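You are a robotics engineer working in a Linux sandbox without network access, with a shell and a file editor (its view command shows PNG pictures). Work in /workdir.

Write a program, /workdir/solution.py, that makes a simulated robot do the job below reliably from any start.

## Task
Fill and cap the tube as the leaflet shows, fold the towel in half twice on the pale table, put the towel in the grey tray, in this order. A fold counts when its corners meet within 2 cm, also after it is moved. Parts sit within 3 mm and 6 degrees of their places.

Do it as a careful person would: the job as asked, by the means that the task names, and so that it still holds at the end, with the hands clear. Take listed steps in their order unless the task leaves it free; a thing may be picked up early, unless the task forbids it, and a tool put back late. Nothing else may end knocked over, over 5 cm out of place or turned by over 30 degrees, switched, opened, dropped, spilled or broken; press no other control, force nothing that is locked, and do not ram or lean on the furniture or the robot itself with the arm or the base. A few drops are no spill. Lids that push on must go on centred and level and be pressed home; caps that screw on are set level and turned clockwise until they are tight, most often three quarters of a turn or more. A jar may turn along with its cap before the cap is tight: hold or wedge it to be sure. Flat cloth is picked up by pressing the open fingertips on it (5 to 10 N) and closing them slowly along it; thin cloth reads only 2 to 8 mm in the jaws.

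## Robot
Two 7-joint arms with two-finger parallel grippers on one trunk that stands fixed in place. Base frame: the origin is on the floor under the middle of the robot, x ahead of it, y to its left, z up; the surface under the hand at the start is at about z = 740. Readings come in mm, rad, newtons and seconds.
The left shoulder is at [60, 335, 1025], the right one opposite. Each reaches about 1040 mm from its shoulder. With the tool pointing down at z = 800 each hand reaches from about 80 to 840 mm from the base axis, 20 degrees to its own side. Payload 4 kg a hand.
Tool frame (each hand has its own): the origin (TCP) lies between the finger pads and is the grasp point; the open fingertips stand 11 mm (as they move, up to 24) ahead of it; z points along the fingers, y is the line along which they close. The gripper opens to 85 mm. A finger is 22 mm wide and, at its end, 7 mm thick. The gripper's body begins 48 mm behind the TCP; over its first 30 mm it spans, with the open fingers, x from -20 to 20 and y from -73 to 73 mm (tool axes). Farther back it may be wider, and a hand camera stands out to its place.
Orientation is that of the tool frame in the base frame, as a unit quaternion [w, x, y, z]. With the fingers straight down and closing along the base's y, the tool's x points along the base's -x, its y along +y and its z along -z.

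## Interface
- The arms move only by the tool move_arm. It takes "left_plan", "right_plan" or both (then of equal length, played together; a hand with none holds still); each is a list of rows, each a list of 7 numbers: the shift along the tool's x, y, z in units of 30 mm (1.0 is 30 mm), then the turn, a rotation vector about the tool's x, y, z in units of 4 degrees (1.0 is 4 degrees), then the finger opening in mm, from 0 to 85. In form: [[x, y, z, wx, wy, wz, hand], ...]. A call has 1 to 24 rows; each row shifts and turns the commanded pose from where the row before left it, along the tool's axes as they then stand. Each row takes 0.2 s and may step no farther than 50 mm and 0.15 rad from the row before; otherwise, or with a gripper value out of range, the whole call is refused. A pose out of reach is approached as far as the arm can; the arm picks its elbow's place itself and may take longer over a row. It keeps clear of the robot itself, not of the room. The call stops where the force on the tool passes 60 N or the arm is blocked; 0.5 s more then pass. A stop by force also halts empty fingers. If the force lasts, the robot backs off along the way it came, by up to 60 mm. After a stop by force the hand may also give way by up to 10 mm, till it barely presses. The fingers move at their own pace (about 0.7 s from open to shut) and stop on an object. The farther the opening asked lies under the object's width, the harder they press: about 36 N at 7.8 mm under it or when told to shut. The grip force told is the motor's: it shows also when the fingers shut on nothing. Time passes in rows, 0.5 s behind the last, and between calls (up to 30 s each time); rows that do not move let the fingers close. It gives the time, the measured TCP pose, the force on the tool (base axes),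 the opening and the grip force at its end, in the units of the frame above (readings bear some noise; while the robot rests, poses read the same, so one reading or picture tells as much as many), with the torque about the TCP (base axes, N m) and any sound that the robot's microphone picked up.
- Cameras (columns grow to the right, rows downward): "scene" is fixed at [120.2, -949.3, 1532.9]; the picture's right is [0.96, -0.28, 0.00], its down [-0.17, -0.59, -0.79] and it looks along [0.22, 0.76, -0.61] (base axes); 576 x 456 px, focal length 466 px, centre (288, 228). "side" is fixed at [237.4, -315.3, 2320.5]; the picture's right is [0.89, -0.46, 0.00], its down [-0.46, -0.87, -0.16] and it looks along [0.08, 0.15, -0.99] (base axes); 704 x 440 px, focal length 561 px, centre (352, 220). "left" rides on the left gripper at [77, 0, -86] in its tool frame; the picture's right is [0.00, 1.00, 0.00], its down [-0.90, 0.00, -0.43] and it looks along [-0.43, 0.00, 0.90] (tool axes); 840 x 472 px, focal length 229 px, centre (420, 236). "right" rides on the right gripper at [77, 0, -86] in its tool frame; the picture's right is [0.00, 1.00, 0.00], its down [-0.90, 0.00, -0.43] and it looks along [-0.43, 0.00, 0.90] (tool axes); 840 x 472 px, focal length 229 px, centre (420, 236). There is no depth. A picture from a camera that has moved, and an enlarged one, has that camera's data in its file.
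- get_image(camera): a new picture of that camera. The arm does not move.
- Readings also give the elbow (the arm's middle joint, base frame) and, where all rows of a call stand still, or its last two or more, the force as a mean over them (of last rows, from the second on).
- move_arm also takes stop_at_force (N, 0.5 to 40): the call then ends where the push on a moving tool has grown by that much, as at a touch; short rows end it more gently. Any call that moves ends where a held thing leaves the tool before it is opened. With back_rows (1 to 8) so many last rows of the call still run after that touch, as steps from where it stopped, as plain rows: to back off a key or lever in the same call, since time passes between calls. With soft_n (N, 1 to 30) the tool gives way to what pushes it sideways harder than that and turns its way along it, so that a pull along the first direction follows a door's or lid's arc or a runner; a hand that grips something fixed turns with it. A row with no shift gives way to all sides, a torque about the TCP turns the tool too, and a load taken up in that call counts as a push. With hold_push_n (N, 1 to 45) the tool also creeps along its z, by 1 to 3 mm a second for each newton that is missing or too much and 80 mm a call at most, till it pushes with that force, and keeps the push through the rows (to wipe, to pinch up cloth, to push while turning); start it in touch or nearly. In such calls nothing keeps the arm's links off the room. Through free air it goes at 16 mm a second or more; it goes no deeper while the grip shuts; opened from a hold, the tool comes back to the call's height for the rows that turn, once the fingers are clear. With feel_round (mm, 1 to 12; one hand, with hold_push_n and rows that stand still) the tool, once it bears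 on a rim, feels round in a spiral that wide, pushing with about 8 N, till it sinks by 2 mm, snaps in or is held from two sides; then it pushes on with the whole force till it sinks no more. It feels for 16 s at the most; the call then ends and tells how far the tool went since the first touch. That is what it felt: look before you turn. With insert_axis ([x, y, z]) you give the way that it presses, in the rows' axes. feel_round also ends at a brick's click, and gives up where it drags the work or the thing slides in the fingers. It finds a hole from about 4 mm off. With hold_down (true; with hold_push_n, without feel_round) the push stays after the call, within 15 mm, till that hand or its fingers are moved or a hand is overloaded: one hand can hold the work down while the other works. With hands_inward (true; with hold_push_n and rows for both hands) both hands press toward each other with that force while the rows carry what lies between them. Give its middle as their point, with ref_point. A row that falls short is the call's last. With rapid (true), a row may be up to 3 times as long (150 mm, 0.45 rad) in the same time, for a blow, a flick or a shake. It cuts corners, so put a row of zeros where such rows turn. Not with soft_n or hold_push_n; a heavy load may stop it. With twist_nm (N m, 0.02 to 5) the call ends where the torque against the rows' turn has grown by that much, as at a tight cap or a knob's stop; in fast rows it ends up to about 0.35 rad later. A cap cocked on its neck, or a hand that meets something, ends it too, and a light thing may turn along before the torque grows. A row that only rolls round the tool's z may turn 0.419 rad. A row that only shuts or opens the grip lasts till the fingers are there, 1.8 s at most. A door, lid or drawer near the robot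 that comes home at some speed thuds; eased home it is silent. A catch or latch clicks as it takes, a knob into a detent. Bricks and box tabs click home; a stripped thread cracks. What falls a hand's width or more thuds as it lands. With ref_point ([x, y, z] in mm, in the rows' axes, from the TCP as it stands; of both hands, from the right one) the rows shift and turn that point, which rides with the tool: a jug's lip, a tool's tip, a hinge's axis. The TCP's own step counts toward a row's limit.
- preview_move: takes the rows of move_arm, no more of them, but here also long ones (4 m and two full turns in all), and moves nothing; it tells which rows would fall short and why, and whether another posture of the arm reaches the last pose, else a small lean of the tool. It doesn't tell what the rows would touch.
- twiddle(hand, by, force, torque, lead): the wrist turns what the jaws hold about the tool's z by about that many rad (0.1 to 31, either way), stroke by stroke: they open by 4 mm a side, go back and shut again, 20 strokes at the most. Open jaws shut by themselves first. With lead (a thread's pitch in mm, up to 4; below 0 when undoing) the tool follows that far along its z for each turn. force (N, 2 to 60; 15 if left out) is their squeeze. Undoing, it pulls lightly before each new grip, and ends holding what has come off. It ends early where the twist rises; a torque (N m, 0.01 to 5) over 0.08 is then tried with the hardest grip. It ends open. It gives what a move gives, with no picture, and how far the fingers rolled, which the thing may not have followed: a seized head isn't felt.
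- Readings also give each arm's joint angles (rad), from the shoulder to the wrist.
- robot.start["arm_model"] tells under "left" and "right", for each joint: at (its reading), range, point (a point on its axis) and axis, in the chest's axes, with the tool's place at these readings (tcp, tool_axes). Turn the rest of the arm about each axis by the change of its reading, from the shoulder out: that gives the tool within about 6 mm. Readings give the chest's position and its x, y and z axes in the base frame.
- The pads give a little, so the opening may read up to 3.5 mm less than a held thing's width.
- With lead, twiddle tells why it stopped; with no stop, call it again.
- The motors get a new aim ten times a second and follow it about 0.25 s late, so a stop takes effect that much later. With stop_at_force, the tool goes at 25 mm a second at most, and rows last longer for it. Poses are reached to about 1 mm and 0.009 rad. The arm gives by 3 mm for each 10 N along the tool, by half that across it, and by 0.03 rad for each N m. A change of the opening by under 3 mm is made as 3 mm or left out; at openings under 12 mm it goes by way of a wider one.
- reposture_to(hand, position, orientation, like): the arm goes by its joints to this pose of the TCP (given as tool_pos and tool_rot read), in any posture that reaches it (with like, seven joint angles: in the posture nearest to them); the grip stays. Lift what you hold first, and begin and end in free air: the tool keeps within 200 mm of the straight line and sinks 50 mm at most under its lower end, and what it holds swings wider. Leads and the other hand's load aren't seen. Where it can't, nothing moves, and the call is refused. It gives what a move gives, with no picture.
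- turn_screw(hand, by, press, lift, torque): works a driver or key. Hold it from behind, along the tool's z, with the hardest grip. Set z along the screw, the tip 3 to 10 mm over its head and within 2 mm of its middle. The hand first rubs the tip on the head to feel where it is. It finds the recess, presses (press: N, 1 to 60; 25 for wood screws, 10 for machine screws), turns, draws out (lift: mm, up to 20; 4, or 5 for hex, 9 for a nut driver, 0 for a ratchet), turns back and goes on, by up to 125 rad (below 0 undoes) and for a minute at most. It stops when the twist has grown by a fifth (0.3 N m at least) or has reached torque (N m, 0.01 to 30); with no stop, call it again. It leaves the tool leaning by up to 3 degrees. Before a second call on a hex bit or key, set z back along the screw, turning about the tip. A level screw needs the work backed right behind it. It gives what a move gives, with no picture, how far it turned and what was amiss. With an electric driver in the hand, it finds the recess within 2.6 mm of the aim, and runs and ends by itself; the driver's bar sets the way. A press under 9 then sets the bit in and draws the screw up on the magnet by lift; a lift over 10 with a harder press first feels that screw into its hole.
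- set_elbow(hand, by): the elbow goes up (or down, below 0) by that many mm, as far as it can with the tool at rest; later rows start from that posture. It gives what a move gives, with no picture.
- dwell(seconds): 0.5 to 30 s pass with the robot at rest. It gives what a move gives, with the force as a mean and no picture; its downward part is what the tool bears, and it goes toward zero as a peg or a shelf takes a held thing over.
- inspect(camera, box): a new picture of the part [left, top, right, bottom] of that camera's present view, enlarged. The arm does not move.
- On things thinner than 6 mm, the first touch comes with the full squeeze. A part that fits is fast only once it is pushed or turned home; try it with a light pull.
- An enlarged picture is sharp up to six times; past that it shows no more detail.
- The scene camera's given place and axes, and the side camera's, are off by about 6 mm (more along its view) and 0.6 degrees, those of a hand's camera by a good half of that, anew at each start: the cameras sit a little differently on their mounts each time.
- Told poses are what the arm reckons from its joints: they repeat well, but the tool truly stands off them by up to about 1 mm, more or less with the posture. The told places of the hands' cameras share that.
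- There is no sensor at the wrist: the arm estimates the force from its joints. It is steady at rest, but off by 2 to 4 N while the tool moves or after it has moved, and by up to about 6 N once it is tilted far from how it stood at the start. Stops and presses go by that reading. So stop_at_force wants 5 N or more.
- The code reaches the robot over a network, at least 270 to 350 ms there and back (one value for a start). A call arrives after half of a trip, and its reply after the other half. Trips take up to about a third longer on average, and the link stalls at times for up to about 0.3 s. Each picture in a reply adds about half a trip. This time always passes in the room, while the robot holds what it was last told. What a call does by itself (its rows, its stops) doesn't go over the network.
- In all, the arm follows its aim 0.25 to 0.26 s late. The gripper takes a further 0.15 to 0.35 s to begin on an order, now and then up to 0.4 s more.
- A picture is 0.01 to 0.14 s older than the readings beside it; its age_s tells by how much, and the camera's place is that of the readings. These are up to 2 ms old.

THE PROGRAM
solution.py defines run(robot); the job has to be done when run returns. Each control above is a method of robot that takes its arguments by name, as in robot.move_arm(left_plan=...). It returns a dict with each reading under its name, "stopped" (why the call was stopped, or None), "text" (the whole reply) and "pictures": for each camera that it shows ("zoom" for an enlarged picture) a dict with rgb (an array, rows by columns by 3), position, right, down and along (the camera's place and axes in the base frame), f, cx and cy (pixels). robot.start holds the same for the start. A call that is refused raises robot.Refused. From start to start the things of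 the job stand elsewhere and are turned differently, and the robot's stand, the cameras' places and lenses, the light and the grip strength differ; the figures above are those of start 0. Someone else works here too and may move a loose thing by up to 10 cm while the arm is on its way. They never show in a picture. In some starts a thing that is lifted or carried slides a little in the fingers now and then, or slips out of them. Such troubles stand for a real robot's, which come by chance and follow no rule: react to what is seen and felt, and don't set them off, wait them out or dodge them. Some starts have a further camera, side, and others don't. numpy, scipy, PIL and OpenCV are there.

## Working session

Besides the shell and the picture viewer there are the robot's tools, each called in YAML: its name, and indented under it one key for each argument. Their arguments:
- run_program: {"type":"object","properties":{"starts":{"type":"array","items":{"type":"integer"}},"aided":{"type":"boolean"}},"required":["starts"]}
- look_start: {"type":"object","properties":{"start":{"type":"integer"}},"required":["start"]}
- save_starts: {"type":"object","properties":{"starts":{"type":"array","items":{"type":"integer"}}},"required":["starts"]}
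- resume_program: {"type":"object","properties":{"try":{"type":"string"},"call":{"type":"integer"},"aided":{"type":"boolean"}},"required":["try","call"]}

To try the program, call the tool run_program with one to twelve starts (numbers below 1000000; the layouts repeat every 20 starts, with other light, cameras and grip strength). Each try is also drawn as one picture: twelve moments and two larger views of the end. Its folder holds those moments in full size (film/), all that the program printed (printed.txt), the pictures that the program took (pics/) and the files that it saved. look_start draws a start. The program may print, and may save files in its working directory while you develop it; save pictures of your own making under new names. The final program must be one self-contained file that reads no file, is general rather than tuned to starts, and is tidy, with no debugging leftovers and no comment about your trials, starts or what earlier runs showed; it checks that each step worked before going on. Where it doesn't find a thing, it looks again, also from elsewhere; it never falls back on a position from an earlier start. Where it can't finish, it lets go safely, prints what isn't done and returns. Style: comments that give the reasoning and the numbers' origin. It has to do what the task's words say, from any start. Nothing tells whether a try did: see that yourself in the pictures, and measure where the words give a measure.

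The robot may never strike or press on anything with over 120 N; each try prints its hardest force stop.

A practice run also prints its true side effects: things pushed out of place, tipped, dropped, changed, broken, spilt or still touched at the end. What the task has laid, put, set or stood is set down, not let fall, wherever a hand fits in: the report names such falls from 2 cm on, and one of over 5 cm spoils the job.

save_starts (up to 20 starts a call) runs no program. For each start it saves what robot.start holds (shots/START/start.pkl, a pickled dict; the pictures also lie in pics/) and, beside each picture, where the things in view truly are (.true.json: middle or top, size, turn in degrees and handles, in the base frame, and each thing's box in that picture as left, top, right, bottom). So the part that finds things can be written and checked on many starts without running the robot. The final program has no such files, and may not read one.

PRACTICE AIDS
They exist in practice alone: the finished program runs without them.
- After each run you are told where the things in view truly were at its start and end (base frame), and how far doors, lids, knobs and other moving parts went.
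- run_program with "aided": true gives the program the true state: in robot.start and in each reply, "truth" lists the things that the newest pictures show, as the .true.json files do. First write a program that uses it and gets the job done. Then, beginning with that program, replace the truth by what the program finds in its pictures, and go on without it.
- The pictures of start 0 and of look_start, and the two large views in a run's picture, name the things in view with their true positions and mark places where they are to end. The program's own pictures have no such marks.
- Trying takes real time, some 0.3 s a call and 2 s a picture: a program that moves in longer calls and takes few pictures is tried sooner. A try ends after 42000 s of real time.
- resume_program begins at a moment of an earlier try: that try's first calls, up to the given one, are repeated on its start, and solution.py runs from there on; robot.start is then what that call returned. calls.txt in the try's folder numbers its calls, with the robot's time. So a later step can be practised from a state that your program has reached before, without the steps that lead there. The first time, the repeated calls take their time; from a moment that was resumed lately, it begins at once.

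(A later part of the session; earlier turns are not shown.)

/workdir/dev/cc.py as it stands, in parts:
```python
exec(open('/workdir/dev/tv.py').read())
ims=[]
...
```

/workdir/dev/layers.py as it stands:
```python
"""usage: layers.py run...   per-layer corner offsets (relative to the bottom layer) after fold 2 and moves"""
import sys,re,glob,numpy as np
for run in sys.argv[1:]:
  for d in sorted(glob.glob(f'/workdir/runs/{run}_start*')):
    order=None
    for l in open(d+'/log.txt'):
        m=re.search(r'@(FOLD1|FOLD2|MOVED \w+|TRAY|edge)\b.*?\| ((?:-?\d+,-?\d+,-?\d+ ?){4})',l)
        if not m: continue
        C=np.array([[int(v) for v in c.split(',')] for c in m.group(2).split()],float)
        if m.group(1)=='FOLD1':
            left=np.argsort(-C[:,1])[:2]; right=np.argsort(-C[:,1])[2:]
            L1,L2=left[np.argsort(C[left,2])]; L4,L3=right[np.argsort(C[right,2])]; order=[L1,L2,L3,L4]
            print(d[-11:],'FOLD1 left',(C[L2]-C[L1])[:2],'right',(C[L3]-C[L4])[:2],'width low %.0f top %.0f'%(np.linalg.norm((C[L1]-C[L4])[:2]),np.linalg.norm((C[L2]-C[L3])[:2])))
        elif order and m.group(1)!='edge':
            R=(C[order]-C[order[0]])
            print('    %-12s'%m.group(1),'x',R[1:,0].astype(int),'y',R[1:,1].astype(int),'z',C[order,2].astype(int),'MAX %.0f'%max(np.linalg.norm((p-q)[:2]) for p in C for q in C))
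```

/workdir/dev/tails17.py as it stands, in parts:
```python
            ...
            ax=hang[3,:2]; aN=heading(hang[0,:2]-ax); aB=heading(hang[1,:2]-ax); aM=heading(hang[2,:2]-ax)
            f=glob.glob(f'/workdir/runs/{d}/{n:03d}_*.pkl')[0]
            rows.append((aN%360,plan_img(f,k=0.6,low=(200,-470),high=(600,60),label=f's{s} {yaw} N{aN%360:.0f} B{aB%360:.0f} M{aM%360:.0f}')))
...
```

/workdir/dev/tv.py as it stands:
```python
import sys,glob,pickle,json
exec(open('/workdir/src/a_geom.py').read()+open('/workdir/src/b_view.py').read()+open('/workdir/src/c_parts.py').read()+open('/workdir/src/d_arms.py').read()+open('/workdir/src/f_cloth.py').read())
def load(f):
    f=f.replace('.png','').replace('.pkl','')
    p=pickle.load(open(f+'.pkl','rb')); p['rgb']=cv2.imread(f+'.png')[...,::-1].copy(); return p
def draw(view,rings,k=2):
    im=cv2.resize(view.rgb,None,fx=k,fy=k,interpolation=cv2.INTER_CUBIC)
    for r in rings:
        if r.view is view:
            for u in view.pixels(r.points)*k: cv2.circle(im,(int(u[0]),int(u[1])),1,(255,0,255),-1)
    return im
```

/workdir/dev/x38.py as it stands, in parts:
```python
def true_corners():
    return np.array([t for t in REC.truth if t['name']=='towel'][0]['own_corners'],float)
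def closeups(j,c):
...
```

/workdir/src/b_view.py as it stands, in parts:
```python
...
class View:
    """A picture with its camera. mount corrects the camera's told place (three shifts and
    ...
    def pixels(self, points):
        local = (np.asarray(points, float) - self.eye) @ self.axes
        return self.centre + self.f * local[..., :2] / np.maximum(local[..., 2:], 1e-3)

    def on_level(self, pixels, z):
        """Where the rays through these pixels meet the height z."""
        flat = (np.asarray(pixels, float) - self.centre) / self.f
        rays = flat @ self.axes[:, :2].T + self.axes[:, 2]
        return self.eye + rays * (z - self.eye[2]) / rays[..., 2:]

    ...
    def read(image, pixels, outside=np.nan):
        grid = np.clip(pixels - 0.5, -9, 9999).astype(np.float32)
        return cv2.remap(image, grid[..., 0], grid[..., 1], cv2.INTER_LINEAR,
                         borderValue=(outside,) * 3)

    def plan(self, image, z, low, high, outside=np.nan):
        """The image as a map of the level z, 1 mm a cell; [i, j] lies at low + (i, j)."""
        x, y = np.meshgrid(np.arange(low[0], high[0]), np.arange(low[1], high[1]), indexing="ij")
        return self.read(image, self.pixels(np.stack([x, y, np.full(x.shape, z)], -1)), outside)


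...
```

run_program:
  starts: [63,64,66,69,71,73,74,76,79,80,82,88]
  aided: true

```text
start 63: the program ran to its end; ended at 513 s after 203 calls; force stops 0; side effects: none; picture: runs/038_start63/film.png
truly, at the start (base frame, mm): clear tube middle [545.0, 127.0, 837.0], turned -50.0 degrees; practice shuttle middle [357.0, 282.0, 790.0], turned 83.0 degrees; practice shuttle middle [486.0, 328.0, 787.0], turned -88.0 degrees; practice shuttle middle [556.0, 256.0, 790.0], turned 83.0 degrees; practice shuttle middle [443.0, 168.0, 790.0], turned 83.0 degrees; pull cap middle [340.0, 181.0, 761.0], turned 83.0 degrees; towel middle [452.0, -79.0, 762.0], its own corners [[365.0, -63.0, 743.0], [446.0, -25.0, 744.0], [437.0, 15.0, 770.0], [530.0, -229.0, 764.0]], 26% lying open; pale table top [665.0, -125.0, 740.0], turned -90.0 degrees; grey tray top [427.0, -510.0, 744.0], turned 88.0 degrees; shuttle board middle [450.0, 217.0, 746.0], turned -97.0 degrees
truly, at the end (base frame, mm): clear tube middle [545.0, 127.0, 837.0], turned -50.0 degrees; practice shuttle middle [357.0, 282.0, 790.0], turned 83.0 degrees; practice shuttle middle [486.0, 328.0, 787.0], turned -88.0 degrees; practice shuttle middle [556.0, 256.0, 790.0], turned 83.0 degrees; practice shuttle middle [443.0, 168.0, 790.0], turned 83.0 degrees; pull cap middle [340.0, 181.0, 761.0], turned 83.0 degrees; towel middle [480.0, -241.0, 747.0], its own corners [[430.0, -383.0, 743.0], [650.0, -414.0, 743.0], [594.0, -29.0, 744.0], [319.0, -36.0, 743.0]], 83% lying open; pale table top [665.0, -125.0, 740.0], turned -90.0 degrees; grey tray top [427.0, -510.0, 744.0], turned 88.0 degrees; tube leaflet middle [834.0, -24.0, 873.0], turned -93.0 degrees; shuttle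 board middle [450.0, 217.0, 746.0], turned -97.0 degrees
EXC Failed('the towel could not be spread')

start 64: the program ran to its end; ended at 761 s after 303 calls; force stops 0; side effects: none; picture: runs/038_start64/film.png
truly, at the start (base frame, mm): clear tube middle [510.0, 173.0, 837.0], turned -162.0 degrees; practice shuttle middle [295.0, 333.0, 787.0], turned 179.0 degrees; practice shuttle middle [405.0, 297.0, 790.0], turned 107.0 degrees; practice shuttle middle [497.0, 322.0, 790.0], turned -8.0 degrees; practice shuttle middle [425.0, 112.0, 787.0], turned -83.0 degrees; pull cap middle [321.0, 158.0, 761.0], turned -168.0 degrees; towel middle [412.0, -179.0, 761.0], its own corners [[317.0, -177.0, 743.0], [386.0, -122.0, 743.0], [408.0, -80.0, 747.0], [518.0, -308.0, 750.0]], 29% lying open; pale table top [615.0, -125.0, 740.0], turned -90.0 degrees; grey tray top [403.0, -485.0, 744.0], turned 100.0 degrees; shuttle board middle [416.0, 228.0, 746.0], turned -86.0 degrees; tube leaflet middle [799.0, 7.0, 873.0], turned -77.0 degrees
truly, at the end (base frame, mm): clear tube middle [510.0, 173.0, 837.0], turned -162.0 degrees; practice shuttle middle [295.0, 333.0, 787.0], turned 179.0 degrees; practice shuttle middle [405.0, 297.0, 790.0], turned 107.0 degrees; practice shuttle middle [497.0, 322.0, 790.0], turned -8.0 degrees; practice shuttle middle [425.0, 112.0, 787.0], turned -83.0 degrees; pull cap middle [321.0, 158.0, 761.0], turned -168.0 degrees; towel middle [414.0, -297.0, 758.0], its own corners [[412.0, -117.0, 750.0], [306.0, -283.0, 761.0], [570.0, -294.0, 743.0], [492.0, -406.0, 747.0]], 36% lying open; pale table top [615.0, -125.0, 740.0], turned -90.0 degrees; grey tray top [403.0, -485.0, 744.0], turned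 100.0 degrees; shuttle board middle [416.0, 228.0, 746.0], turned -86.0 degrees; grey tray middle [403.0, -485.0, 755.0], turned -80.0 degrees; tube leaflet middle [799.0, 7.0, 873.0], turned -77.0 degrees
EXC SystemError('time limit')

start 66: the program ran to its end; ended at 761 s after 293 calls; force stops 0; side effects: court towel is still touched; picture: runs/038_start66/film.png
truly, at the start (base frame, mm): clear tube middle [522.0, 144.0, 837.0], turned -93.0 degrees; practice shuttle middle [317.0, 314.0, 788.0], turned 152.0 degrees; practice shuttle middle [423.0, 250.0, 790.0], turned 87.0 degrees; practice shuttle middle [532.0, 276.0, 790.0], turned 66.0 degrees; practice shuttle middle [404.0, 134.0, 790.0], turned 173.0 degrees; pull cap middle [315.0, 195.0, 761.0], turned 5.0 degrees; towel middle [463.0, -125.0, 760.0], its own corners [[371.0, -124.0, 743.0], [436.0, -69.0, 744.0], [433.0, -36.0, 748.0], [591.0, -231.0, 748.0]], 27% lying open; pale table top [615.0, -125.0, 740.0], turned -90.0 degrees; grey tray top [380.0, -477.0, 744.0], turned 91.0 degrees; shuttle board middle [421.0, 198.0, 746.0], turned -93.0 degrees
truly, at the end (base frame, mm): clear tube middle [522.0, 144.0, 837.0], turned -93.0 degrees; practice shuttle middle [317.0, 314.0, 788.0], turned 152.0 degrees; practice shuttle middle [423.0, 250.0, 790.0], turned 87.0 degrees; practice shuttle middle [532.0, 276.0, 790.0], turned 66.0 degrees; practice shuttle middle [404.0, 134.0, 790.0], turned 173.0 degrees; pull cap middle [315.0, 195.0, 761.0], turned 5.0 degrees; towel middle [387.0, -351.0, 818.0], its own corners [[388.0, -157.0, 743.0], [463.0, -249.0, 743.0], [418.0, -386.0, 1015.0], [329.0, -411.0, 781.0]], 28% lying open; pale table top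 [615.0, -125.0, 740.0], turned -90.0 degrees; grey tray top [380.0, -477.0, 744.0], turned 91.0 degrees; grey tray middle [380.0, -477.0, 755.0], turned -89.0 degrees; shuttle board middle [421.0, 198.0, 746.0], turned -93.0 degrees; tube leaflet middle [780.0, -74.0, 873.0], turned -107.0 degrees
EXC SystemError('time limit')

start 69: the program ran to its end; ended at 764 s after 306 calls; force stops 0; side effects: none; picture: runs/038_start69/film.png
truly, at the start (base frame, mm): clear tube middle [529.0, 202.0, 837.0], turned -103.0 degrees; practice shuttle middle [352.0, 346.0, 790.0], turned 77.0 degrees; practice shuttle middle [450.0, 325.0, 790.0], turned 77.0 degrees; practice shuttle middle [547.0, 334.0, 790.0], turned -145.0 degrees; practice shuttle middle [428.0, 180.0, 790.0], turned 64.0 degrees; pull cap middle [326.0, 248.0, 761.0], turned 77.0 degrees; towel middle [472.0, -61.0, 761.0], its own corners [[376.0, -45.0, 743.0], [455.0, -1.0, 743.0], [454.0, 26.0, 757.0], [566.0, -194.0, 747.0]], 27% lying open; pale table top [665.0, -75.0, 740.0], turned -90.0 degrees; grey tray top [475.0, -448.0, 744.0], turned 90.0 degrees; shuttle board middle [439.0, 274.0, 746.0], turned -103.0 degrees; tube leaflet middle [763.0, -56.0, 873.0], turned -99.0 degrees
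truly, at the end (base frame, mm): clear tube middle [529.0, 202.0, 837.0], turned -103.0 degrees; practice shuttle middle [352.0, 346.0, 790.0], turned 77.0 degrees; practice shuttle middle [450.0, 325.0, 790.0], turned 77.0 degrees; practice shuttle middle [547.0, 334.0, 790.0], turned -145.0 degrees; practice shuttle middle [428.0, 180.0, 790.0], turned 64.0 degrees; pull cap middle [326.0, 248.0, 761.0], turned 77.0 degrees; towel middle [424.0, -70.0, 746.0], its own corners [[318.0, 67.0, 746.0], [309.0, -210.0, 745.0], [309.0, -196.0, 752.0], [322.0, 71.0, 750.0]], 52% lying open; pale table top [665.0, -75.0, 740.0], turned -90.0 degrees; grey tray top [475.0, -448.0, 744.0], turned 90.0 degrees; grey tray middle [475.0, -448.0, 755.0], turned -90.0 degrees; tube leaflet middle [763.0, -56.0, 873.0], turned -99.0 degrees; shuttle board middle [439.0, 274.0, 746.0], turned -103.0 degrees
EXC SystemError('time limit')

start 71: the program ran to its end; ended at 763 s after 283 calls; force stops 0; side effects: court towel is still touched; picture: runs/038_start71/film.png
truly, at the start (base frame, mm): clear tube middle [514.0, 175.0, 837.0], turned -79.0 degrees; practice shuttle middle [273.0, 261.0, 790.0], turned 64.0 degrees; practice shuttle middle [371.0, 309.0, 788.0], turned 31.0 degrees; practice shuttle middle [485.0, 302.0, 790.0], turned 1.0 degrees; practice shuttle middle [429.0, 130.0, 790.0], turned -94.0 degrees; pull cap middle [313.0, 125.0, 761.0], turned 101.0 degrees; towel middle [435.0, -179.0, 761.0], its own corners [[340.0, -178.0, 743.0], [409.0, -121.0, 744.0], [402.0, -96.0, 759.0], [559.0, -293.0, 748.0]], 27% lying open; pale table top [615.0, -125.0, 740.0], turned -90.0 degrees; grey tray top [398.0, -515.0, 744.0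], turned 88.0 degrees; shuttle board middle [403.0, 203.0, 746.0], turned -79.0 degrees; tube leaflet middle [698.0, -207.0, 873.0], turned -90.0 degrees
truly, at the end (base frame, mm): clear tube middle [514.0, 175.0, 837.0], turned -79.0 degrees; practice shuttle middle [273.0, 261.0, 790.0], turned 64.0 degrees; practice shuttle middle [371.0, 309.0, 788.0], turned 31.0 degrees; practice shuttle middle [485.0, 302.0, 790.0], turned 1.0 degrees; practice shuttle middle [429.0, 130.0, 790.0], turned -94.0 degrees; pull cap middle [313.0, 125.0, 761.0], turned 101.0 degrees; towel middle [450.0, -206.0, 793.0], its own corners [[437.0, -378.0, 858.0], [424.0, -408.0, 761.0], [406.0, 33.0, 743.0], [438.0, -19.0, 754.0]], 28% lying open; pale table top [615.0, -125.0, 740.0], turned -90.0 degrees; grey tray top [398.0, -515.0, 744.0], turned 88.0 degrees; grey tray middle [398.0, -515.0, 755.0], turned -92.0 degrees; shuttle board middle [403.0, 203.0, 746.0], turned -79.0 degrees; tube leaflet middle [698.0, -207.0, 873.0], turned -90.0 degrees; red t-shirt middle [667.0, -694.0, 772.0], its own corners (two of the hem, then the upper outer ends) [[746.0, -689.0, 741.0], [674.0, -698.0, 741.0], [618.0, -596.0, 741.0], [722.0, -771.0, 741.0]], the middle of its top edge [584.0, -672.0, 745.0], 21% lying open
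EXC SystemError('time limit')

start 73: the program ran to its end; ended at 763 s after 295 calls; force stops 0; side effects: court towel is still touched; picture: runs/038_start73/film.png
truly, at the start (base frame, mm): clear tube middle [543.0, 262.0, 837.0], turned -83.0 degrees; practice shuttle middle [328.0, 338.0, 790.0], turned 97.0 degrees; practice shuttle middle [435.0, 385.0, 790.0], turned -38.0 degrees; practice shuttle middle [527.0, 363.0, 790.0], turned 97.0 degrees; practice shuttle middle [440.0, 249.0, 790.0], turned 97.0 degrees; pull cap middle [337.0, 237.0, 761.0], turned 97.0 degrees; towel middle [461.0, -49.0, 761.0], its own corners [[365.0, -53.0, 743.0], [430.0, 7.0, 743.0], [431.0, 33.0, 746.0], [588.0, -160.0, 752.0]], 27% lying open; pale table top [665.0, -75.0, 740.0], turned -90.0 degrees; grey tray top [424.0, -471.0, 744.0], turned 86.0 degrees; shuttle board middle [434.0, 299.0, 746.0], turned -83.0 degrees
truly, at the end (base frame, mm): clear tube middle [543.0, 262.0, 837.0], turned -83.0 degrees; practice shuttle middle [328.0, 338.0, 790.0], turned 97.0 degrees; practice shuttle middle [435.0, 385.0, 790.0], turned -38.0 degrees; practice shuttle middle [527.0, 363.0, 790.0], turned 97.0 degrees; practice shuttle middle [440.0, 249.0, 790.0], turned 97.0 degrees; pull cap middle [337.0, 237.0, 761.0], turned 97.0 degrees; towel middle [400.0, -34.0, 926.0], its own corners [[405.0, 116.0, 1124.0], [404.0, -154.0, 1119.0], [445.0, -182.0, 743.0], [285.0, 44.0, 743.0]], 20% lying open; pale table top [665.0, -75.0, 740.0], turned -90.0 degrees; grey tray top [424.0, -471.0, 744.0], turned 86.0 degrees; shuttle board middle [434.0, 299.0, 746.0], turned -83.0 degrees
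EXC SystemError('time limit')

start 74: the program ran to its end; ended at 770 s after 316 calls; force stops 0; side effects: court towel is still touched; picture: runs/038_start74/film.png
truly, at the start (base frame, mm): clear tube middle [449.0, 117.0, 835.0], turned 77.0 degrees; practice shuttle middle [269.0, 289.0, 790.0], turned 89.0 degrees; practice shuttle middle [356.0, 329.0, 790.0], turned 60.0 degrees; practice shuttle middle [465.0, 318.0, 790.0], turned -156.0 degrees; practice shuttle middle [359.0, 235.0, 790.0], turned -160.0 degrees; pull cap middle [264.0, 187.0, 761.0], turned 89.0 degrees; towel middle [480.0, -131.0, 762.0], its own corners [[391.0, -133.0, 743.0], [465.0, -79.0, 743.0], [443.0, -48.0, 774.0], [597.0, -256.0, 751.0]], 25% lying open; pale table top [615.0, -125.0, 740.0], turned -90.0 degrees; grey tray top [387.0, -486.0, 744.0], turned 90.0 degrees; tube leaflet middle [684.0, -75.0, 873.0], turned -79.0 degrees; shuttle board middle [368.0, 235.0, 746.0], turned -91.0 degrees
truly, at the end (base frame, mm): clear tube middle [451.0, 183.0, 837.0], turned 77.0 degrees; practice shuttle middle [269.0, 289.0, 790.0], turned 89.0 degrees; practice shuttle middle [356.0, 329.0, 790.0], turned 60.0 degrees; practice shuttle middle [465.0, 318.0, 790.0], turned -156.0 degrees; practice shuttle middle [359.0, 235.0, 790.0], turned -160.0 degrees; pull cap middle [264.0, 187.0, 761.0], turned 89.0 degrees; towel middle [325.0, -193.0, 747.0], its own corners [[171.0, -402.0, 734.0], [424.0, -422.0, 763.0], [476.0, -12.0, 761.0], [214.0, 17.0, 751.0]], 92% lying open; pale table top [615.0, -125.0, 740.0], turned -90.0 degrees; grey tray top [387.0, -486.0, 744.0], turned 90.0 degrees; tube leaflet middle [684.0, -75.0, 873.0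], turned -79.0 degrees; shuttle board middle [368.0, 235.0, 746.0], turned -91.0 degrees
EXC SystemError('time limit')

start 76: the program ran to its end; ended at 763 s after 312 calls; force stops 0; side effects: court towel is still touched; picture: runs/038_start76/film.png
truly, at the start (base frame, mm): clear tube middle [504.0, 127.0, 837.0], turned -93.0 degrees; practice shuttle middle [306.0, 275.0, 790.0], turned 110.0 degrees; practice shuttle middle [427.0, 295.0, 787.0], turned -74.0 degrees; practice shuttle middle [522.0, 268.0, 790.0], turned 29.0 degrees; practice shuttle middle [419.0, 128.0, 790.0], turned -179.0 degrees; pull cap middle [292.0, 149.0, 761.0], turned -106.0 degrees; towel middle [424.0, -148.0, 761.0], its own corners [[330.0, -134.0, 743.0], [404.0, -87.0, 743.0], [406.0, -62.0, 760.0], [520.0, -284.0, 745.0]], 27% lying open; pale table top [615.0, -125.0, 740.0], turned -90.0 degrees; grey tray top [381.0, -509.0, 744.0], turned 94.0 degrees; shuttle board middle [403.0, 182.0, 746.0], turned -93.0 degrees
truly, at the end (base frame, mm): clear tube middle [504.0, 127.0, 837.0], turned -93.0 degrees; practice shuttle middle [306.0, 275.0, 790.0], turned 110.0 degrees; practice shuttle middle [427.0, 295.0, 787.0], turned -74.0 degrees; practice shuttle middle [522.0, 268.0, 790.0], turned 29.0 degrees; practice shuttle middle [419.0, 128.0, 790.0], turned -179.0 degrees; pull cap middle [292.0, 149.0, 761.0], turned -106.0 degrees; towel middle [431.0, -371.0, 836.0], its own corners [[405.0, -373.0, 885.0], [416.0, -410.0, 940.0], [329.0, -249.0, 743.0], [451.0, -265.0, 743.0]], 26% lying open; pale table top [615.0, -125.0, 740.0], turned -90.0 degrees; grey tray top [381.0, -509.0, 744.0], turned 94.0 degrees; grey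 tray middle [381.0, -509.0, 755.0], turned -86.0 degrees; shuttle board middle [403.0, 182.0, 746.0], turned -93.0 degrees; red t-shirt middle [667.0, -694.0, 772.0], its own corners (two of the hem, then the upper outer ends) [[746.0, -690.0, 741.0], [674.0, -698.0, 741.0], [618.0, -596.0, 741.0], [722.0, -771.0, 741.0]], the middle of its top edge [583.0, -672.0, 745.0], 21% lying open
EXC SystemError('time limit')

start 79: the program ran to its end; ended at 761 s after 316 calls; force stops 0; side effects: court towel is still touched; picture: runs/038_start79/film.png
truly, at the start (base frame, mm): clear tube middle [474.0, 179.0, 837.0], turned -95.0 degrees; practice shuttle middle [279.0, 297.0, 790.0], turned 85.0 degrees; practice shuttle middle [378.0, 289.0, 790.0], turned 85.0 degrees; practice shuttle middle [502.0, 339.0, 788.0], turned -151.0 degrees; practice shuttle middle [375.0, 142.0, 790.0], turned 97.0 degrees; pull cap middle [267.0, 195.0, 761.0], turned 85.0 degrees; towel middle [444.0, -107.0, 761.0], its own corners [[354.0, -103.0, 743.0], [428.0, -50.0, 743.0], [429.0, -19.0, 756.0], [560.0, -228.0, 745.0]], 27% lying open; pale table top [615.0, -125.0, 740.0], turned -90.0 degrees; grey tray top [392.0, -486.0, 744.0], turned 75.0 degrees; shuttle board middle [374.0, 237.0, 746.0], turned -95.0 degrees; grey tray middle [392.0, -486.0, 755.0], turned -105.0 degrees
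truly, at the end (base frame, mm): clear tube middle [474.0, 179.0, 837.0], turned -95.0 degrees; practice shuttle middle [279.0, 297.0, 790.0], turned 85.0 degrees; practice shuttle middle [378.0, 289.0, 790.0], turned 85.0 degrees; practice shuttle middle [502.0, 339.0, 788.0], turned -151.0 degrees; practice shuttle middle [375.0, 142.0, 790.0], turned 97.0 degrees; pull cap middle [267.0, 195.0, 761.0], turned 85.0 degrees; towel middle [429.0, -99.0, 763.0], its own corners [[404.0, -205.0, 742.0], [394.0, -31.0, 743.0], [362.0, -16.0, 743.0], [422.0, -219.0, 760.0]], 22% lying open; pale table top [615.0, -125.0, 740.0], turned -90.0 degrees; grey tray top [392.0, -486.0, 744.0], turned 75.0 degrees; grey tray middle [392.0, -486.0, 755.0], turned -105.0 degrees; shuttle board middle [374.0, 237.0, 746.0], turned -95.0 degrees; tube leaflet middle [776.0, -57.0, 873.0], turned -73.0 degrees
EXC SystemError('time limit')

start 80: the program ran to its end; ended at 730 s after 314 calls; force stops 0; side effects: none; picture: runs/038_start80/film.png
truly, at the start (base frame, mm): clear tube middle [503.0, 201.0, 837.0], turned -99.0 degrees; practice shuttle middle [294.0, 255.0, 790.0], turned 95.0 degrees; practice shuttle middle [372.0, 285.0, 790.0], turned -165.0 degrees; practice shuttle middle [462.0, 306.0, 790.0], turned -138.0 degrees; practice shuttle middle [403.0, 163.0, 790.0], turned 95.0 degrees; pull cap middle [299.0, 153.0, 761.0], turned 95.0 degrees; towel middle [338.0, -124.0, 761.0], its own corners [[247.0, -118.0, 743.0], [323.0, -68.0, 743.0], [306.0, -39.0, 774.0], [440.0, -260.0, 754.0]], 25% lying open; pale table top [615.0, -125.0, 740.0], turned -90.0 degrees; grey tray top [419.0, -487.0, 744.0], turned 91.0 degrees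; shuttle board middle [398.0, 213.0, 746.0], turned -85.0 degrees; tube leaflet middle [743.0, -179.0, 873.0], turned -89.0 degrees
truly, at the end (base frame, mm): clear tube middle [503.0, 201.0, 837.0], turned -99.0 degrees; practice shuttle middle [294.0, 255.0, 790.0], turned 95.0 degrees; practice shuttle middle [372.0, 285.0, 790.0], turned -165.0 degrees; practice shuttle middle [462.0, 306.0, 790.0], turned -138.0 degrees; practice shuttle middle [403.0, 163.0, 790.0], turned 95.0 degrees; pull cap middle [299.0, 153.0, 761.0], turned 95.0 degrees; towel middle [422.0, -491.0, 757.0], its own corners [[308.0, -443.0, 755.0], [324.0, -416.0, 751.0], [306.0, -435.0, 765.0], [304.0, -446.0, 751.0]], 27% lying open; pale table top [615.0, -125.0, 740.0], turned -90.0 degrees; grey tray top [419.0, -487.0, 744.0], turned 91.0 degrees; grey tray middle [419.0, -487.0, 755.0], turned -89.0 degrees; shuttle board middle [398.0, 213.0, 746.0], turned -85.0 degrees; red t-shirt middle [667.0, -694.0, 772.0], its own corners (two of the hem, then the upper outer ends) [[746.0, -689.0, 741.0], [674.0, -698.0, 741.0], [618.0, -596.0, 741.0], [722.0, -771.0, 741.0]], the middle of its top edge [584.0, -672.0, 745.0], 21% lying open

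start 82: the program ran to its end; ended at 762 s after 305 calls; force stops 0; side effects: court towel is still touched; picture: runs/038_start82/film.png
truly, at the start (base frame, mm): clear tube middle [494.0, 158.0, 837.0], turned -95.0 degrees; practice shuttle middle [299.0, 277.0, 790.0], turned 85.0 degrees; practice shuttle middle [392.0, 298.0, 790.0], turned 143.0 degrees; practice shuttle middle [498.0, 260.0, 790.0], turned 85.0 degrees; practice shuttle middle [390.0, 167.0, 790.0], turned 85.0 degrees; pull cap middle [293.0, 115.0, 759.0], turned -92.0 degrees; towel middle [391.0, -144.0, 762.0], its own corners [[302.0, -143.0, 743.0], [372.0, -91.0, 744.0], [358.0, -55.0, 769.0], [507.0, -269.0, 758.0]], 26% lying open; pale table top [615.0, -125.0, 740.0], turned -90.0 degrees; grey tray top [400.0, -482.0, 744.0], turned 91.0 degrees; shuttle board middle [394.0, 217.0, 746.0], turned -95.0 degrees
truly, at the end (base frame, mm): clear tube middle [494.0, 158.0, 837.0], turned -95.0 degrees; practice shuttle middle [299.0, 277.0, 790.0], turned 85.0 degrees; practice shuttle middle [392.0, 298.0, 790.0], turned 143.0 degrees; practice shuttle middle [498.0, 260.0, 790.0], turned 85.0 degrees; practice shuttle middle [390.0, 167.0, 790.0], turned 85.0 degrees; pull cap middle [293.0, 115.0, 759.0], turned -92.0 degrees; towel middle [412.0, -330.0, 820.0], its own corners [[398.0, -403.0, 969.0], [372.0, -339.0, 799.0], [334.0, -131.0, 745.0], [429.0, -283.0, 743.0]], 29% lying open; pale table top [615.0, -125.0, 740.0], turned -90.0 degrees; grey tray top [400.0, -482.0, 744.0], turned 91.0 degrees; grey tray middle [400.0, -482.0, 755.0], turned -89.0 degrees; shuttle board middle [394.0, 217.0, 746.0], turned -95.0 degrees
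EXC SystemError('time limit')

start 88: the program ran to its end; ended at 763 s after 304 calls; force stops 0; side effects: court towel is still touched; picture: runs/038_start88/film.png
truly, at the start (base frame, mm): clear tube middle [563.0, 223.0, 837.0], turned -89.0 degrees; practice shuttle middle [357.0, 321.0, 790.0], turned 91.0 degrees; practice shuttle middle [457.0, 323.0, 790.0], turned 91.0 degrees; practice shuttle middle [555.0, 364.0, 790.0], turned 9.0 degrees; practice shuttle middle [464.0, 182.0, 790.0], turned 164.0 degrees; pull cap middle [355.0, 219.0, 761.0], turned 91.0 degrees; towel middle [429.0, -22.0, 761.0], its own corners [[334.0, -24.0, 743.0], [400.0, 33.0, 744.0], [399.0, 66.0, 747.0], [550.0, -137.0, 758.0]], 27% lying open; pale table top [665.0, -75.0, 740.0], turned -90.0 degrees; grey tray top [424.0, -439.0, 744.0], turned 94.0 degrees; shuttle board middle [458.0, 271.0, 746.0], turned -89.0 degrees
truly, at the end (base frame, mm): clear tube middle [563.0, 223.0, 837.0], turned -89.0 degrees; practice shuttle middle [357.0, 321.0, 790.0], turned 91.0 degrees; practice shuttle middle [457.0, 323.0, 790.0], turned 91.0 degrees; practice shuttle middle [555.0, 364.0, 790.0], turned 9.0 degrees; practice shuttle middle [464.0, 182.0, 790.0], turned 164.0 degrees; pull cap middle [355.0, 219.0, 761.0], turned 91.0 degrees; towel middle [403.0, -228.0, 820.0], its own corners [[382.0, -385.0, 797.0], [416.0, -373.0, 975.0], [422.0, -163.0, 743.0], [390.0, -75.0, 743.0]], 26% lying open; pale table top [665.0, -75.0, 740.0], turned -90.0 degrees; grey tray top [424.0, -439.0, 744.0], turned 94.0 degrees; grey tray middle [424.0, -439.0, 755.0], turned -86.0 degrees; shuttle board middle [458.0, 271.0, 746.0], turned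 -89.0 degrees
EXC SystemError('time limit')
```

```bash
cd /workdir; python dev/layers.py 038; grep -H -E "@AMISS|@amiss" runs/038_*/log.txt | cut -c1-130 | sed 's/runs.038_start//; s/.log.txt//'
```

```text
038_start64 FOLD1 left [5. 7.] right [-5. 20.] width low 278 top 265
    FOLD2        x [ 4  3 11] y [10 15 15] z [ 0  5 12 25] MAX 19
    TRAY         x [-1  5  7] y [15 18 14] z [ 4  5 14 24] MAX 19
038_start66 FOLD1 left [3. 7.] right [ 5. 10.] width low 273 top 270
    FOLD2        x [2 9 5] y [ 4 24  6] z [ 0  5  9 26] MAX 26
    TRAY         x [-2  9  5] y [ 2 23  4] z [ 4 10 14 26] MAX 25
038_start69 FOLD1 left [ 7. 10.] right [-2. 15.] width low 276 top 271
    FOLD2        x [6 0 2] y [ 9 19  6] z [ 0  3  9 26] MAX 19
    TRAY         x [8 6 8] y [13 19  8] z [ 4  5 12 26] MAX 20
038_start69 FOLD1 left [4. 4.] right [ 0. 14.] width low 277 top 267
038_start73 FOLD1 left [ 8. -7.] right [ 4. 12.] width low 276 top 257
038_start74 FOLD1 left [5. 6.] right [ 1. 15.] width low 278 top 269
    FOLD2        x [4 3 2] y [ 7  5 -2] z [ 0  6 12 23] MAX 9
    TRAY         x [4 8 8] y [ 5  6 -3] z [ 4 10 16 24] MAX 10
038_start76 FOLD1 left [7. 9.] right [ 1. 14.] width low 275 top 270
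    FOLD2        x [ 6 -4  0] y [10 18 12] z [ 0  5 11 26] MAX 18
    TRAY         x [ 6 -4 -1] y [15 16  8] z [ 4  6 15 25] MAX 16
038_start79 FOLD1 left [6. 8.] right [ 3. 14.] width low 276 top 270
    FOLD2        x [5 5 2] y [ 8 25 14] z [ 0  5  3 21] MAX 25
    TRAY         x [ 6 13  8] y [ 5 21 10] z [ 4  9  8 21] MAX 25
038_start80 FOLD1 left [8. 5.] right [16. 14.] width low 274 top 265
    FOLD2        x [ 5 17  4] y [ 6 20 16] z [ 1  7 10 22] MAX 26
    TRAY         x [ 4 18  4] y [ 8 22 16] z [ 6 11 14 23] MAX 28
038_start80 FOLD1 left [2. 1.] right [19. 12.] width low 275 top 264
    FOLD2        x [ 4 22  4] y [ 0 27 13] z [ 4  9  4 18] MAX 35
    TRAY         x [ 4 20  2] y [ 3 30 11] z [ 8 12  8 22] MAX 36
038_start82 FOLD1 left [8. 8.] right [-2. 21.] width low 276 top 263
    FOLD2        x [ 9 -2  1] y [ 9 14  8] z [ 0  5 10 27] MAX 14
    TRAY         x [ 5 -4 -2] y [ 6 10  4] z [ 4 10 15 24] MAX 11
038_start88 FOLD1 left [1. 1.] right [ 0. 11.] width low 277 top 267
    FOLD2        x [ 1  0 -1] y [ 3 17  0] z [ 0  5  7 21] MAX 17
    TRAY         x [4 6 7] y [ 3 17  0] z [ 4  9 10 21] MAX 18
63:#152 t382 @amiss a pose was out of reach | 430,-383,0 650,-414,0 594,-29,1 319,-36,0
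63:#159 t402 @amiss a pose was out of reach | 430,-383,0 650,-414,0 594,-29,1 319,-36,0
63:#166 t421 @amiss a pose was out of reach | 430,-383,0 650,-414,0 594,-29,1 319,-36,0
63:#173 t439 @amiss a pose was out of reach | 430,-383,0 650,-414,0 594,-29,1 319,-36,0
63:#180 t457 @amiss a pose was out of reach | 430,-383,0 650,-414,0 594,-29,1 319,-36,0
63:#187 t475 @amiss a pose was out of reach | 430,-383,0 650,-414,0 594,-29,1 319,-36,0
63:#194 t492 @amiss a pose was out of reach | 430,-383,0 650,-414,0 594,-29,1 319,-36,0
63:#201 t510 @amiss a pose was out of reach | 430,-383,0 650,-414,0 594,-29,1 319,-36,0
64:#136 t323 @AMISS forced | 288,-440,14 282,-443,5 283,-458,4 290,-444,24
66:#143 t346 @AMISS the towel does not lie folded edge on edge | 277,-409,14 266,-430,10 268,-432,4 273,-428
66:#264 t665 @AMISS stopped in row 11 (left hand): the held thing left the tool; the commanded pose is now t
69:#130 t303 @AMISS forced | 360,-383,12 362,-389,5 354,-402,4 362,-394,26
73:#184 t470 @AMISS the towel does not lie folded edge on edge | 311,82,0 300,-194,1 304,-182,8 319,75,8
74:#145 t318 @AMISS forced | 270,-422,10 274,-421,16 274,-430,24 266,-427,4
76:#159 t366 @AMISS forced | 258,-458,15 268,-459,6 262,-474,4 261,-466,25
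76:#257 t611 @AMISS stopped in row 6 (right hand): the held thing left the tool; the commanded pose is now t
79:#181 t421 @AMISS forced | 296,-409,9 303,-393,8 298,-404,21 290,-414,4
80:#180 t423 @AMISS forced | 308,-436,11 322,-422,14 308,-428,23 304,-444,6
82:#175 t426 @AMISS forced | 294,-427,10 285,-423,15 287,-429,24 289,-433,4
88:#134 t310 @AMISS forced | 308,-396,9 310,-382,10 311,-399,21 304,-399,4
```

```bash
cd /workdir; for s in 64 66 69 74 76 79 80 82 88; do echo == $s; grep -A16 -E "@FOLD1" runs/038_start$s/log.txt | grep -E "@pinched|@lifted|@down|@FOLD2|@edge" | cut -c1-150; done
```

```text
== 64
#91 t214 @edge [ 321.2 -234.2] [ 545.8 -226.1] | 320,-216,5 324,49,11 319,42,0 325,-236,2
#97 t241 @pinched left right | 321,-217,23 324,29,11 318,21,0 332,-217,5 | l 341,-218,7 w6.8/13 r 526,-208,2 w10.4/22
#98 t243 @lifted left right | 319,-215,46 331,29,11 325,21,0 330,-215,29 | l 339,-216,30 w6.8/13 r 525,-210,31 w7.6/17
#101 t246 @edge [324.2  34.5] [551.2  29.8] | 315,-134,122 331,29,11 324,21,0 326,-136,105
#104 t250 @edge [324.9  33.9] [552.8  30.2] | 321,-63,82 331,27,11 325,18,0 332,-67,66
#105 t253 @down | 323,-2,44 325,27,11 320,18,0 334,-5,28 | l 342,-2,29 w6.8/13 r 529,-5,30 w7.6/17
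#107 t257 @FOLD2 | 323,32,12 324,27,5 320,17,0 331,32,25 MAX 19
#118 t287 @pinched right | 358,35,68 323,17,32 343,18,9 367,27,71 | r 356,-18,12 w11.9/23
#119 t289 @lifted right | 351,33,87 317,13,51 336,15,29 361,23,91 | r 349,-21,33 w11.9/23
#125 t309 @down | 344,-435,70 305,-457,42 321,-454,15 354,-443,72 | l 401,259,303 w70.6/0 r 340,-489,18 w11.5/22
== 66
#98 t244 @edge [ 316.9 -279.9] [ 546.8 -279.1] | 324,-269,6 327,1,10 324,-6,0 319,-279,0
#104 t266 @pinched left right | 324,-265,37 322,-24,11 319,-28,0 322,-263,3 | l 335,-264,6 w6.7/16 r 527,-260,2 w12.5/24
#105 t267 @lifted left right | 324,-263,62 325,-23,11 322,-27,0 321,-261,28 | l 335,-262,30 w6.7/16 r 526,-262,31 w10.2/19
#108 t270 @edge [320.9 -18. ] [550.9 -24.1] | 324,-179,137 325,-23,11 322,-27,0 322,-180,103
#111 t274 @edge [320.4 -18.9] [551.3 -24.7] | 325,-117,99 325,-23,11 322,-27,0 323,-118,65
#112 t277 @down | 327,-55,62 322,-20,7 319,-25,0 324,-57,28 | l 337,-56,30 w6.7/16 r 528,-60,29 w10.2/20
#114 t281 @FOLD2 | 328,-1,9 321,-21,5 319,-25,0 324,-19,26 MAX 26
#125 t311 @pinched right | 341,-1,59 340,-23,12 347,-29,10 345,-20,68 | r 348,-60,11 w14.1/24
#126 t312 @lifted right | 340,-4,82 333,-25,34 341,-31,31 340,-23,90 | r 340,-63,33 w14.1/23
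== 69
#90 t216 @edge [ 321.2 -213.2] [ 546.5 -211.7] | 319,-200,8 328,71,6 321,61,0 321,-215,1
#93 t226 @pinched left right | 321,-195,27 325,49,7 319,40,0 324,-197,2 | l 341,-198,2 w8.1/26 r 526,-193,1 w13.6/26
#94 t227 @lifted left right | 320,-195,56 324,45,7 318,36,0 323,-195,31 | l 340,-196,31 w6.9/23 r 526,-195,33 w12.9/24
#97 t230 @edge [320.5  50.3] [546.7  47.2] | 319,-112,132 324,45,7 318,37,0 322,-115,106
#100 t234 @edge [319.6  48.8] [545.7  46.4] | 318,-47,94 324,45,7 318,37,0 321,-50,67
#101 t238 @down | 318,14,55 324,50,6 318,42,0 321,12,29 | l 337,13,29 w6.9/23 r 524,10,29 w12.9/24
#103 t241 @FOLD2 | 318,60,9 324,50,3 318,41,0 320,47,26 MAX 19
#112 t267 @pinched right | 314,49,37 319,44,17 326,36,3 348,42,66 | r 341,2,5 w17.9/27
#113 t269 @lifted right | 317,53,58 318,43,42 326,37,30 339,42,92 | r 338,0,34 w14.7/28
#119 t288 @down | 388,-387,49 388,-397,29 395,-402,17 422,-396,78 | l 399,261,302 w69.9/0 r 411,-437,19 w14.5/26
== 74
#105 t231 @edge [ 260.8 -231.7] [ 488.7 -225.8] | 263,53,11 262,-216,11 261,-231,0 258,47,0
#108 t241 @pinched left right | 260,33,10 266,-214,28 262,-216,1 256,26,0 | l 280,-216,2 w7.5/30 r 468,-208,2 w12.0/38
#109 t243 @lifted left right | 257,24,10 265,-213,57 261,-215,30 253,17,0 | l 279,-215,31 w6.3/26 r 467,-210,33 w11.7/36
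#112 t246 @edge [255.7  21.1] [480.5  35.3] | 257,24,10 262,-129,132 257,-133,106 253,17,0
#115 t250 @edge [253.3  17. ] [479.5  34.7] | 257,24,10 266,-74,93 262,-79,67 253,17,0
#116 t253 @down | 257,26,10 261,-17,54 257,-22,28 252,19,0 | l 274,-18,29 w6.3/25 r 462,-3,29 w11.7/37
#118 t257 @FOLD2 | 256,26,6 255,24,12 254,17,23 252,19,0 MAX 9
#127 t282 @pinched right | 251,16,30 271,22,56 288,12,66 257,14,8 | r 276,-28,8 w14.4/41
#128 t283 @lifted right | 249,15,56 268,21,84 281,13,92 255,13,35 | r 273,-29,35 w12.9/39
#134 t303 @down | 301,-429,43 326,-424,67 341,-435,74 301,-433,22 | l 403,258,303 w70.5/0 r 323,-475,18 w12.3/38
== 76
#119 t285 @edge [ 307.6 -285.7] [ 526.1 -286.9] | 307,-274,6 314,-4,9 307,-13,0 306,-288,0
#122 t295 @pinched left right | 308,-268,28 315,-22,9 308,-31,0 308,-271,3 | l 327,-270,4 w8.8/36 r 507,-268,1 w13.2/28
#123 t296 @lifted left right | 306,-269,55 307,-37,9 300,-46,0 306,-269,30 | l 325,-270,30 w6.4/28 r 506,-269,31 w12.4/24
#126 t299 @edge [306.  -28.2] [528.9 -27.6] | 307,-184,131 307,-37,9 300,-46,0 307,-187,107
#129 t302 @edge [303.  -31.6] [525.9 -26.8] | 304,-125,92 307,-37,9 300,-46,0 304,-129,67
#130 t305 @down | 303,-68,54 307,-36,9 300,-46,0 303,-71,29 | l 322,-68,29 w6.4/28 r 501,-63,30 w12.4/25
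#132 t309 @FOLD2 | 296,-28,11 306,-36,5 300,-46,0 300,-34,26 MAX 18
#141 t333 @pinched right | 289,-42,40 295,-45,20 305,-51,2 327,-39,67 | r 322,-82,5 w16.8/37
#142 t335 @lifted right | 290,-38,62 293,-47,44 304,-53,29 326,-43,96 | r 318,-85,33 w14.0/32
== 79
#141 t337 @edge [ 307.1 -238.9] [ 534.5 -232.3] | 306,43,13 310,-227,16 307,-241,0 300,35,0
#144 t347 @pinched left right | 305,21,11 311,-222,34 309,-223,2 300,14,0 | l 326,-222,2 w8.0/22 r 515,-215,1 w13.3/31
#145 t348 @lifted left right | 304,17,11 310,-221,62 308,-221,31 298,10,0 | l 325,-221,30 w7.1/19 r 513,-216,31 w12.8/29
#148 t351 @edge [300.9  25.6] [528.6  28.4] | 304,17,12 308,-137,138 306,-141,108 298,10,0
#151 t354 @edge [299.5  23.7] [527.5  27.8] | 304,18,12 306,-72,98 304,-76,68 298,10,0
#152 t358 @down | 303,19,10 303,-11,61 302,-15,30 298,12,0 | l 318,-12,29 w6.8/19 r 506,-8,30 w12.8/29
#154 t361 @FOLD2 | 303,19,5 303,36,3 300,25,21 298,11,0 MAX 25
#163 t386 @pinched right | 311,16,19 308,33,32 314,25,58 318,13,5 | r 323,-19,5 w18.4/29
#164 t388 @lifted right | 309,13,45 308,32,56 311,24,81 317,10,31 | r 319,-22,32 w15.6/28
== 80
#140 t339 @edge [ 309.8 -184.7] [ 533.1 -188.2] | 323,95,16 327,-170,8 311,-184,0 315,90,1
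#143 t349 @pinched left right | 325,75,16 329,-168,27 315,-170,2 317,70,1 | l 330,-170,2 w8.8/25 r 514,-171,2 w8.0/27
#144 t350 @lifted left right | 320,65,16 328,-168,57 314,-168,32 313,59,1 | l 328,-169,31 w6.4/20 r 512,-170,33 w7.2/24
#147 t353 @edge [316.1  73. ] [541.6  69.4] | 320,65,16 330,-83,132 315,-85,108 313,59,1
#150 t356 @edge [314.7  70.6] [540.4  70.3] | 320,65,16 332,-24,92 317,-27,67 313,59,1
#151 t360 @down | 319,65,12 332,36,56 318,33,31 313,60,1 | l 332,35,30 w6.4/19 r 517,34,29 w7.2/24
#153 t364 @FOLD2 | 318,66,7 330,80,10 317,76,22 313,60,1 MAX 26
#162 t387 @pinched right | 320,67,38 324,81,33 347,76,57 318,49,0 | r 334,25,4 w14.4/29
#163 t389 @lifted right | 321,66,66 338,78,67 339,73,87 320,51,26 | r 331,24,32 w11.2/26
#169 t409 @down | 342,-437,53 357,-423,53 362,-428,72 339,-451,14 | l 400,259,303 w70.8/0 r 354,-478,19 w11.6/25
#273 t640 @edge [ 314.9 -191.8] [ 538.8 -190.2] | 320,83,11 332,-181,9 313,-193,0 318,82,6
#277 t654 @pinched left right | 322,61,11 333,-179,34 318,-177,4 319,61,6 | l 334,-178,3 w5.6/29 r 519,-172,3 w9.2/28
#278 t655 @lifted left right | 327,60,11 331,-176,63 317,-175,32 323,59,6 | l 333,-176,31 w5.6/28 r 518,-173,32 w7.6/23
#281 t658 @edge [322.2  66.2] [546.2  63.6] | 327,60,11 330,-91,137 316,-92,107 323,59,6
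#284 t661 @edge [322.8  66.4] [547.4  63.1] | 327,60,11 337,-32,98 323,-34,68 323,59,6
#285 t664 @down | 327,60,11 340,31,61 325,29,31 323,60,6 | l 341,31,30 w5.6/29 r 525,27,29 w7.2/23
#287 t668 @FOLD2 | 326,60,9 344,87,4 326,73,18 322,60,4 MAX 35
#296 t693 @pinched right | 332,63,40 331,88,32 369,60,59 328,50,0 | r 342,27,5 w14.4/24
#297 t694 @lifted right | 327,61,66 328,87,59 361,62,87 328,49,27 | r 339,25,33 w11.2/24
== 82
#135 t339 @edge [ 305.8 -261.9] [ 527.6 -259. ] | 308,21,7 304,-242,10 306,-263,0 300,13,0
#138 t350 @pinched left right | 309,3,7 309,-244,24 308,-247,3 300,-6,0 | l 324,-247,4 w7.2/34 r 508,-242,3 w10.7/42
#139 t351 @lifted left right | 312,-6,7 308,-243,53 307,-245,32 303,-15,0 | l 324,-246,33 w6.4/30 r 506,-243,33 w9.3/35
#142 t354 @edge [303.1  -4.4] [527.1 -13.1] | 312,-6,7 307,-159,126 306,-163,105 303,-15,0
#145 t358 @edge [303.7  -2.6] [528.6 -15.6] | 312,-4,7 302,-100,87 300,-104,66 303,-13,0
#146 t361 @down | 313,-1,6 305,-37,50 303,-41,29 304,-10,0 | l 320,-40,29 w6.4/30 r 502,-49,29 w8.7/34
#148 t365 @FOLD2 | 313,-1,5 302,4,10 305,-2,27 304,-10,0 MAX 14
#157 t390 @pinched right | 305,-6,34 298,-9,45 345,-17,67 305,-14,1 | r 322,-53,5 w18.0/38
#158 t392 @lifted right | 302,-9,65 299,-11,76 338,-13,92 303,-16,32 | r 319,-55,34 w14.5/39
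== 88
#93 t220 @edge [ 317.3 -193.8] [ 538.4 -187.1] | 306,85,6 314,-182,13 314,-193,0 305,84,0
#97 t237 @pinched left right | 302,61,5 318,-179,38 317,-179,5 301,59,0 | l 336,-178,5 w6.5/26 r 518,-168,3 w10.5/40
#98 t238 @lifted left right | 311,60,5 317,-177,64 316,-177,31 310,58,0 | l 335,-176,31 w6.5/25 r 517,-170,33 w8.4/32
#101 t241 @edge [311.7  57.9] [532.7  60.8] | 311,60,5 315,-93,139 314,-96,106 310,58,0
#104 t244 @edge [311.4  57.5] [534.4  57.8] | 311,60,5 313,-39,100 312,-42,67 310,58,0
#105 t248 @down | 312,65,5 312,21,62 311,18,29 311,62,0 | l 330,21,29 w6.5/26 r 511,22,29 w8.4/32
#107 t251 @FOLD2 | 312,65,5 311,79,7 310,62,21 311,62,0 MAX 17
#116 t276 @pinched right | 314,60,16 308,71,23 319,60,57 320,60,3 | r 330,22,6 w16.7/41
#117 t277 @lifted right | 312,58,43 306,69,48 316,57,85 317,57,29 | r 326,19,32 w15.2/34
#123 t296 @down | 341,-399,30 336,-387,37 352,-398,73 344,-398,16 | l 401,259,303 w70.7/0 r 361,-435,18 w14.9/33
```

```bash
cd /workdir; cat > /tmp/e.py <<'E'
exec(open('/workdir/dev/tv.py').read())
import re
ims=[]
for d,n in (('038_start74',114),('038_start88',103),('038_start76',128),('038_start79',150),('038_start64',103),('038_start80',149)):
    f=glob.glob(f'/workdir/runs/{d}/{n:03d}_*.pkl')[0]; p=load(f)
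    mount=None
    v=View(p); C=np.array([t for t in p['truth'] if t['name']=='towel'][0]['own_corners']); c=C[np.argsort(C[:,2])[:2]]
    low=np.int32(c[0][:2]-[30,70]); high=low+[260,110]
    im=v.plan(v.rgb,746,low,high,0)[::-1,::-1].copy(); k=3
    im=cv2.resize(np.uint8(255*(im/255.)**0.7),None,fx=k,fy=k,interpolation=cv2.INTER_CUBIC)
    px=lambda q: tuple(np.int32(((high-0.5-np.array(q[:2]))*k)[::-1]))
    for q in c: cv2.circle(im,px(q),3,(255,0,0),-1); cv2.circle(im,px(v.on_level(v.pixels(q),746)),2,(0,0,255),-1)
    cv2.putText(im,d[-2:]+' '+f[-9:-4]+str(v.eye.round()),(2,11),0,0.4,(255,0,0),1); ims.append(im)
cv2.imwrite('/workdir/view/e.png',np.hstack(ims)[...,::-1])
E
python /tmp/e.py
```

```text
(no output)
```

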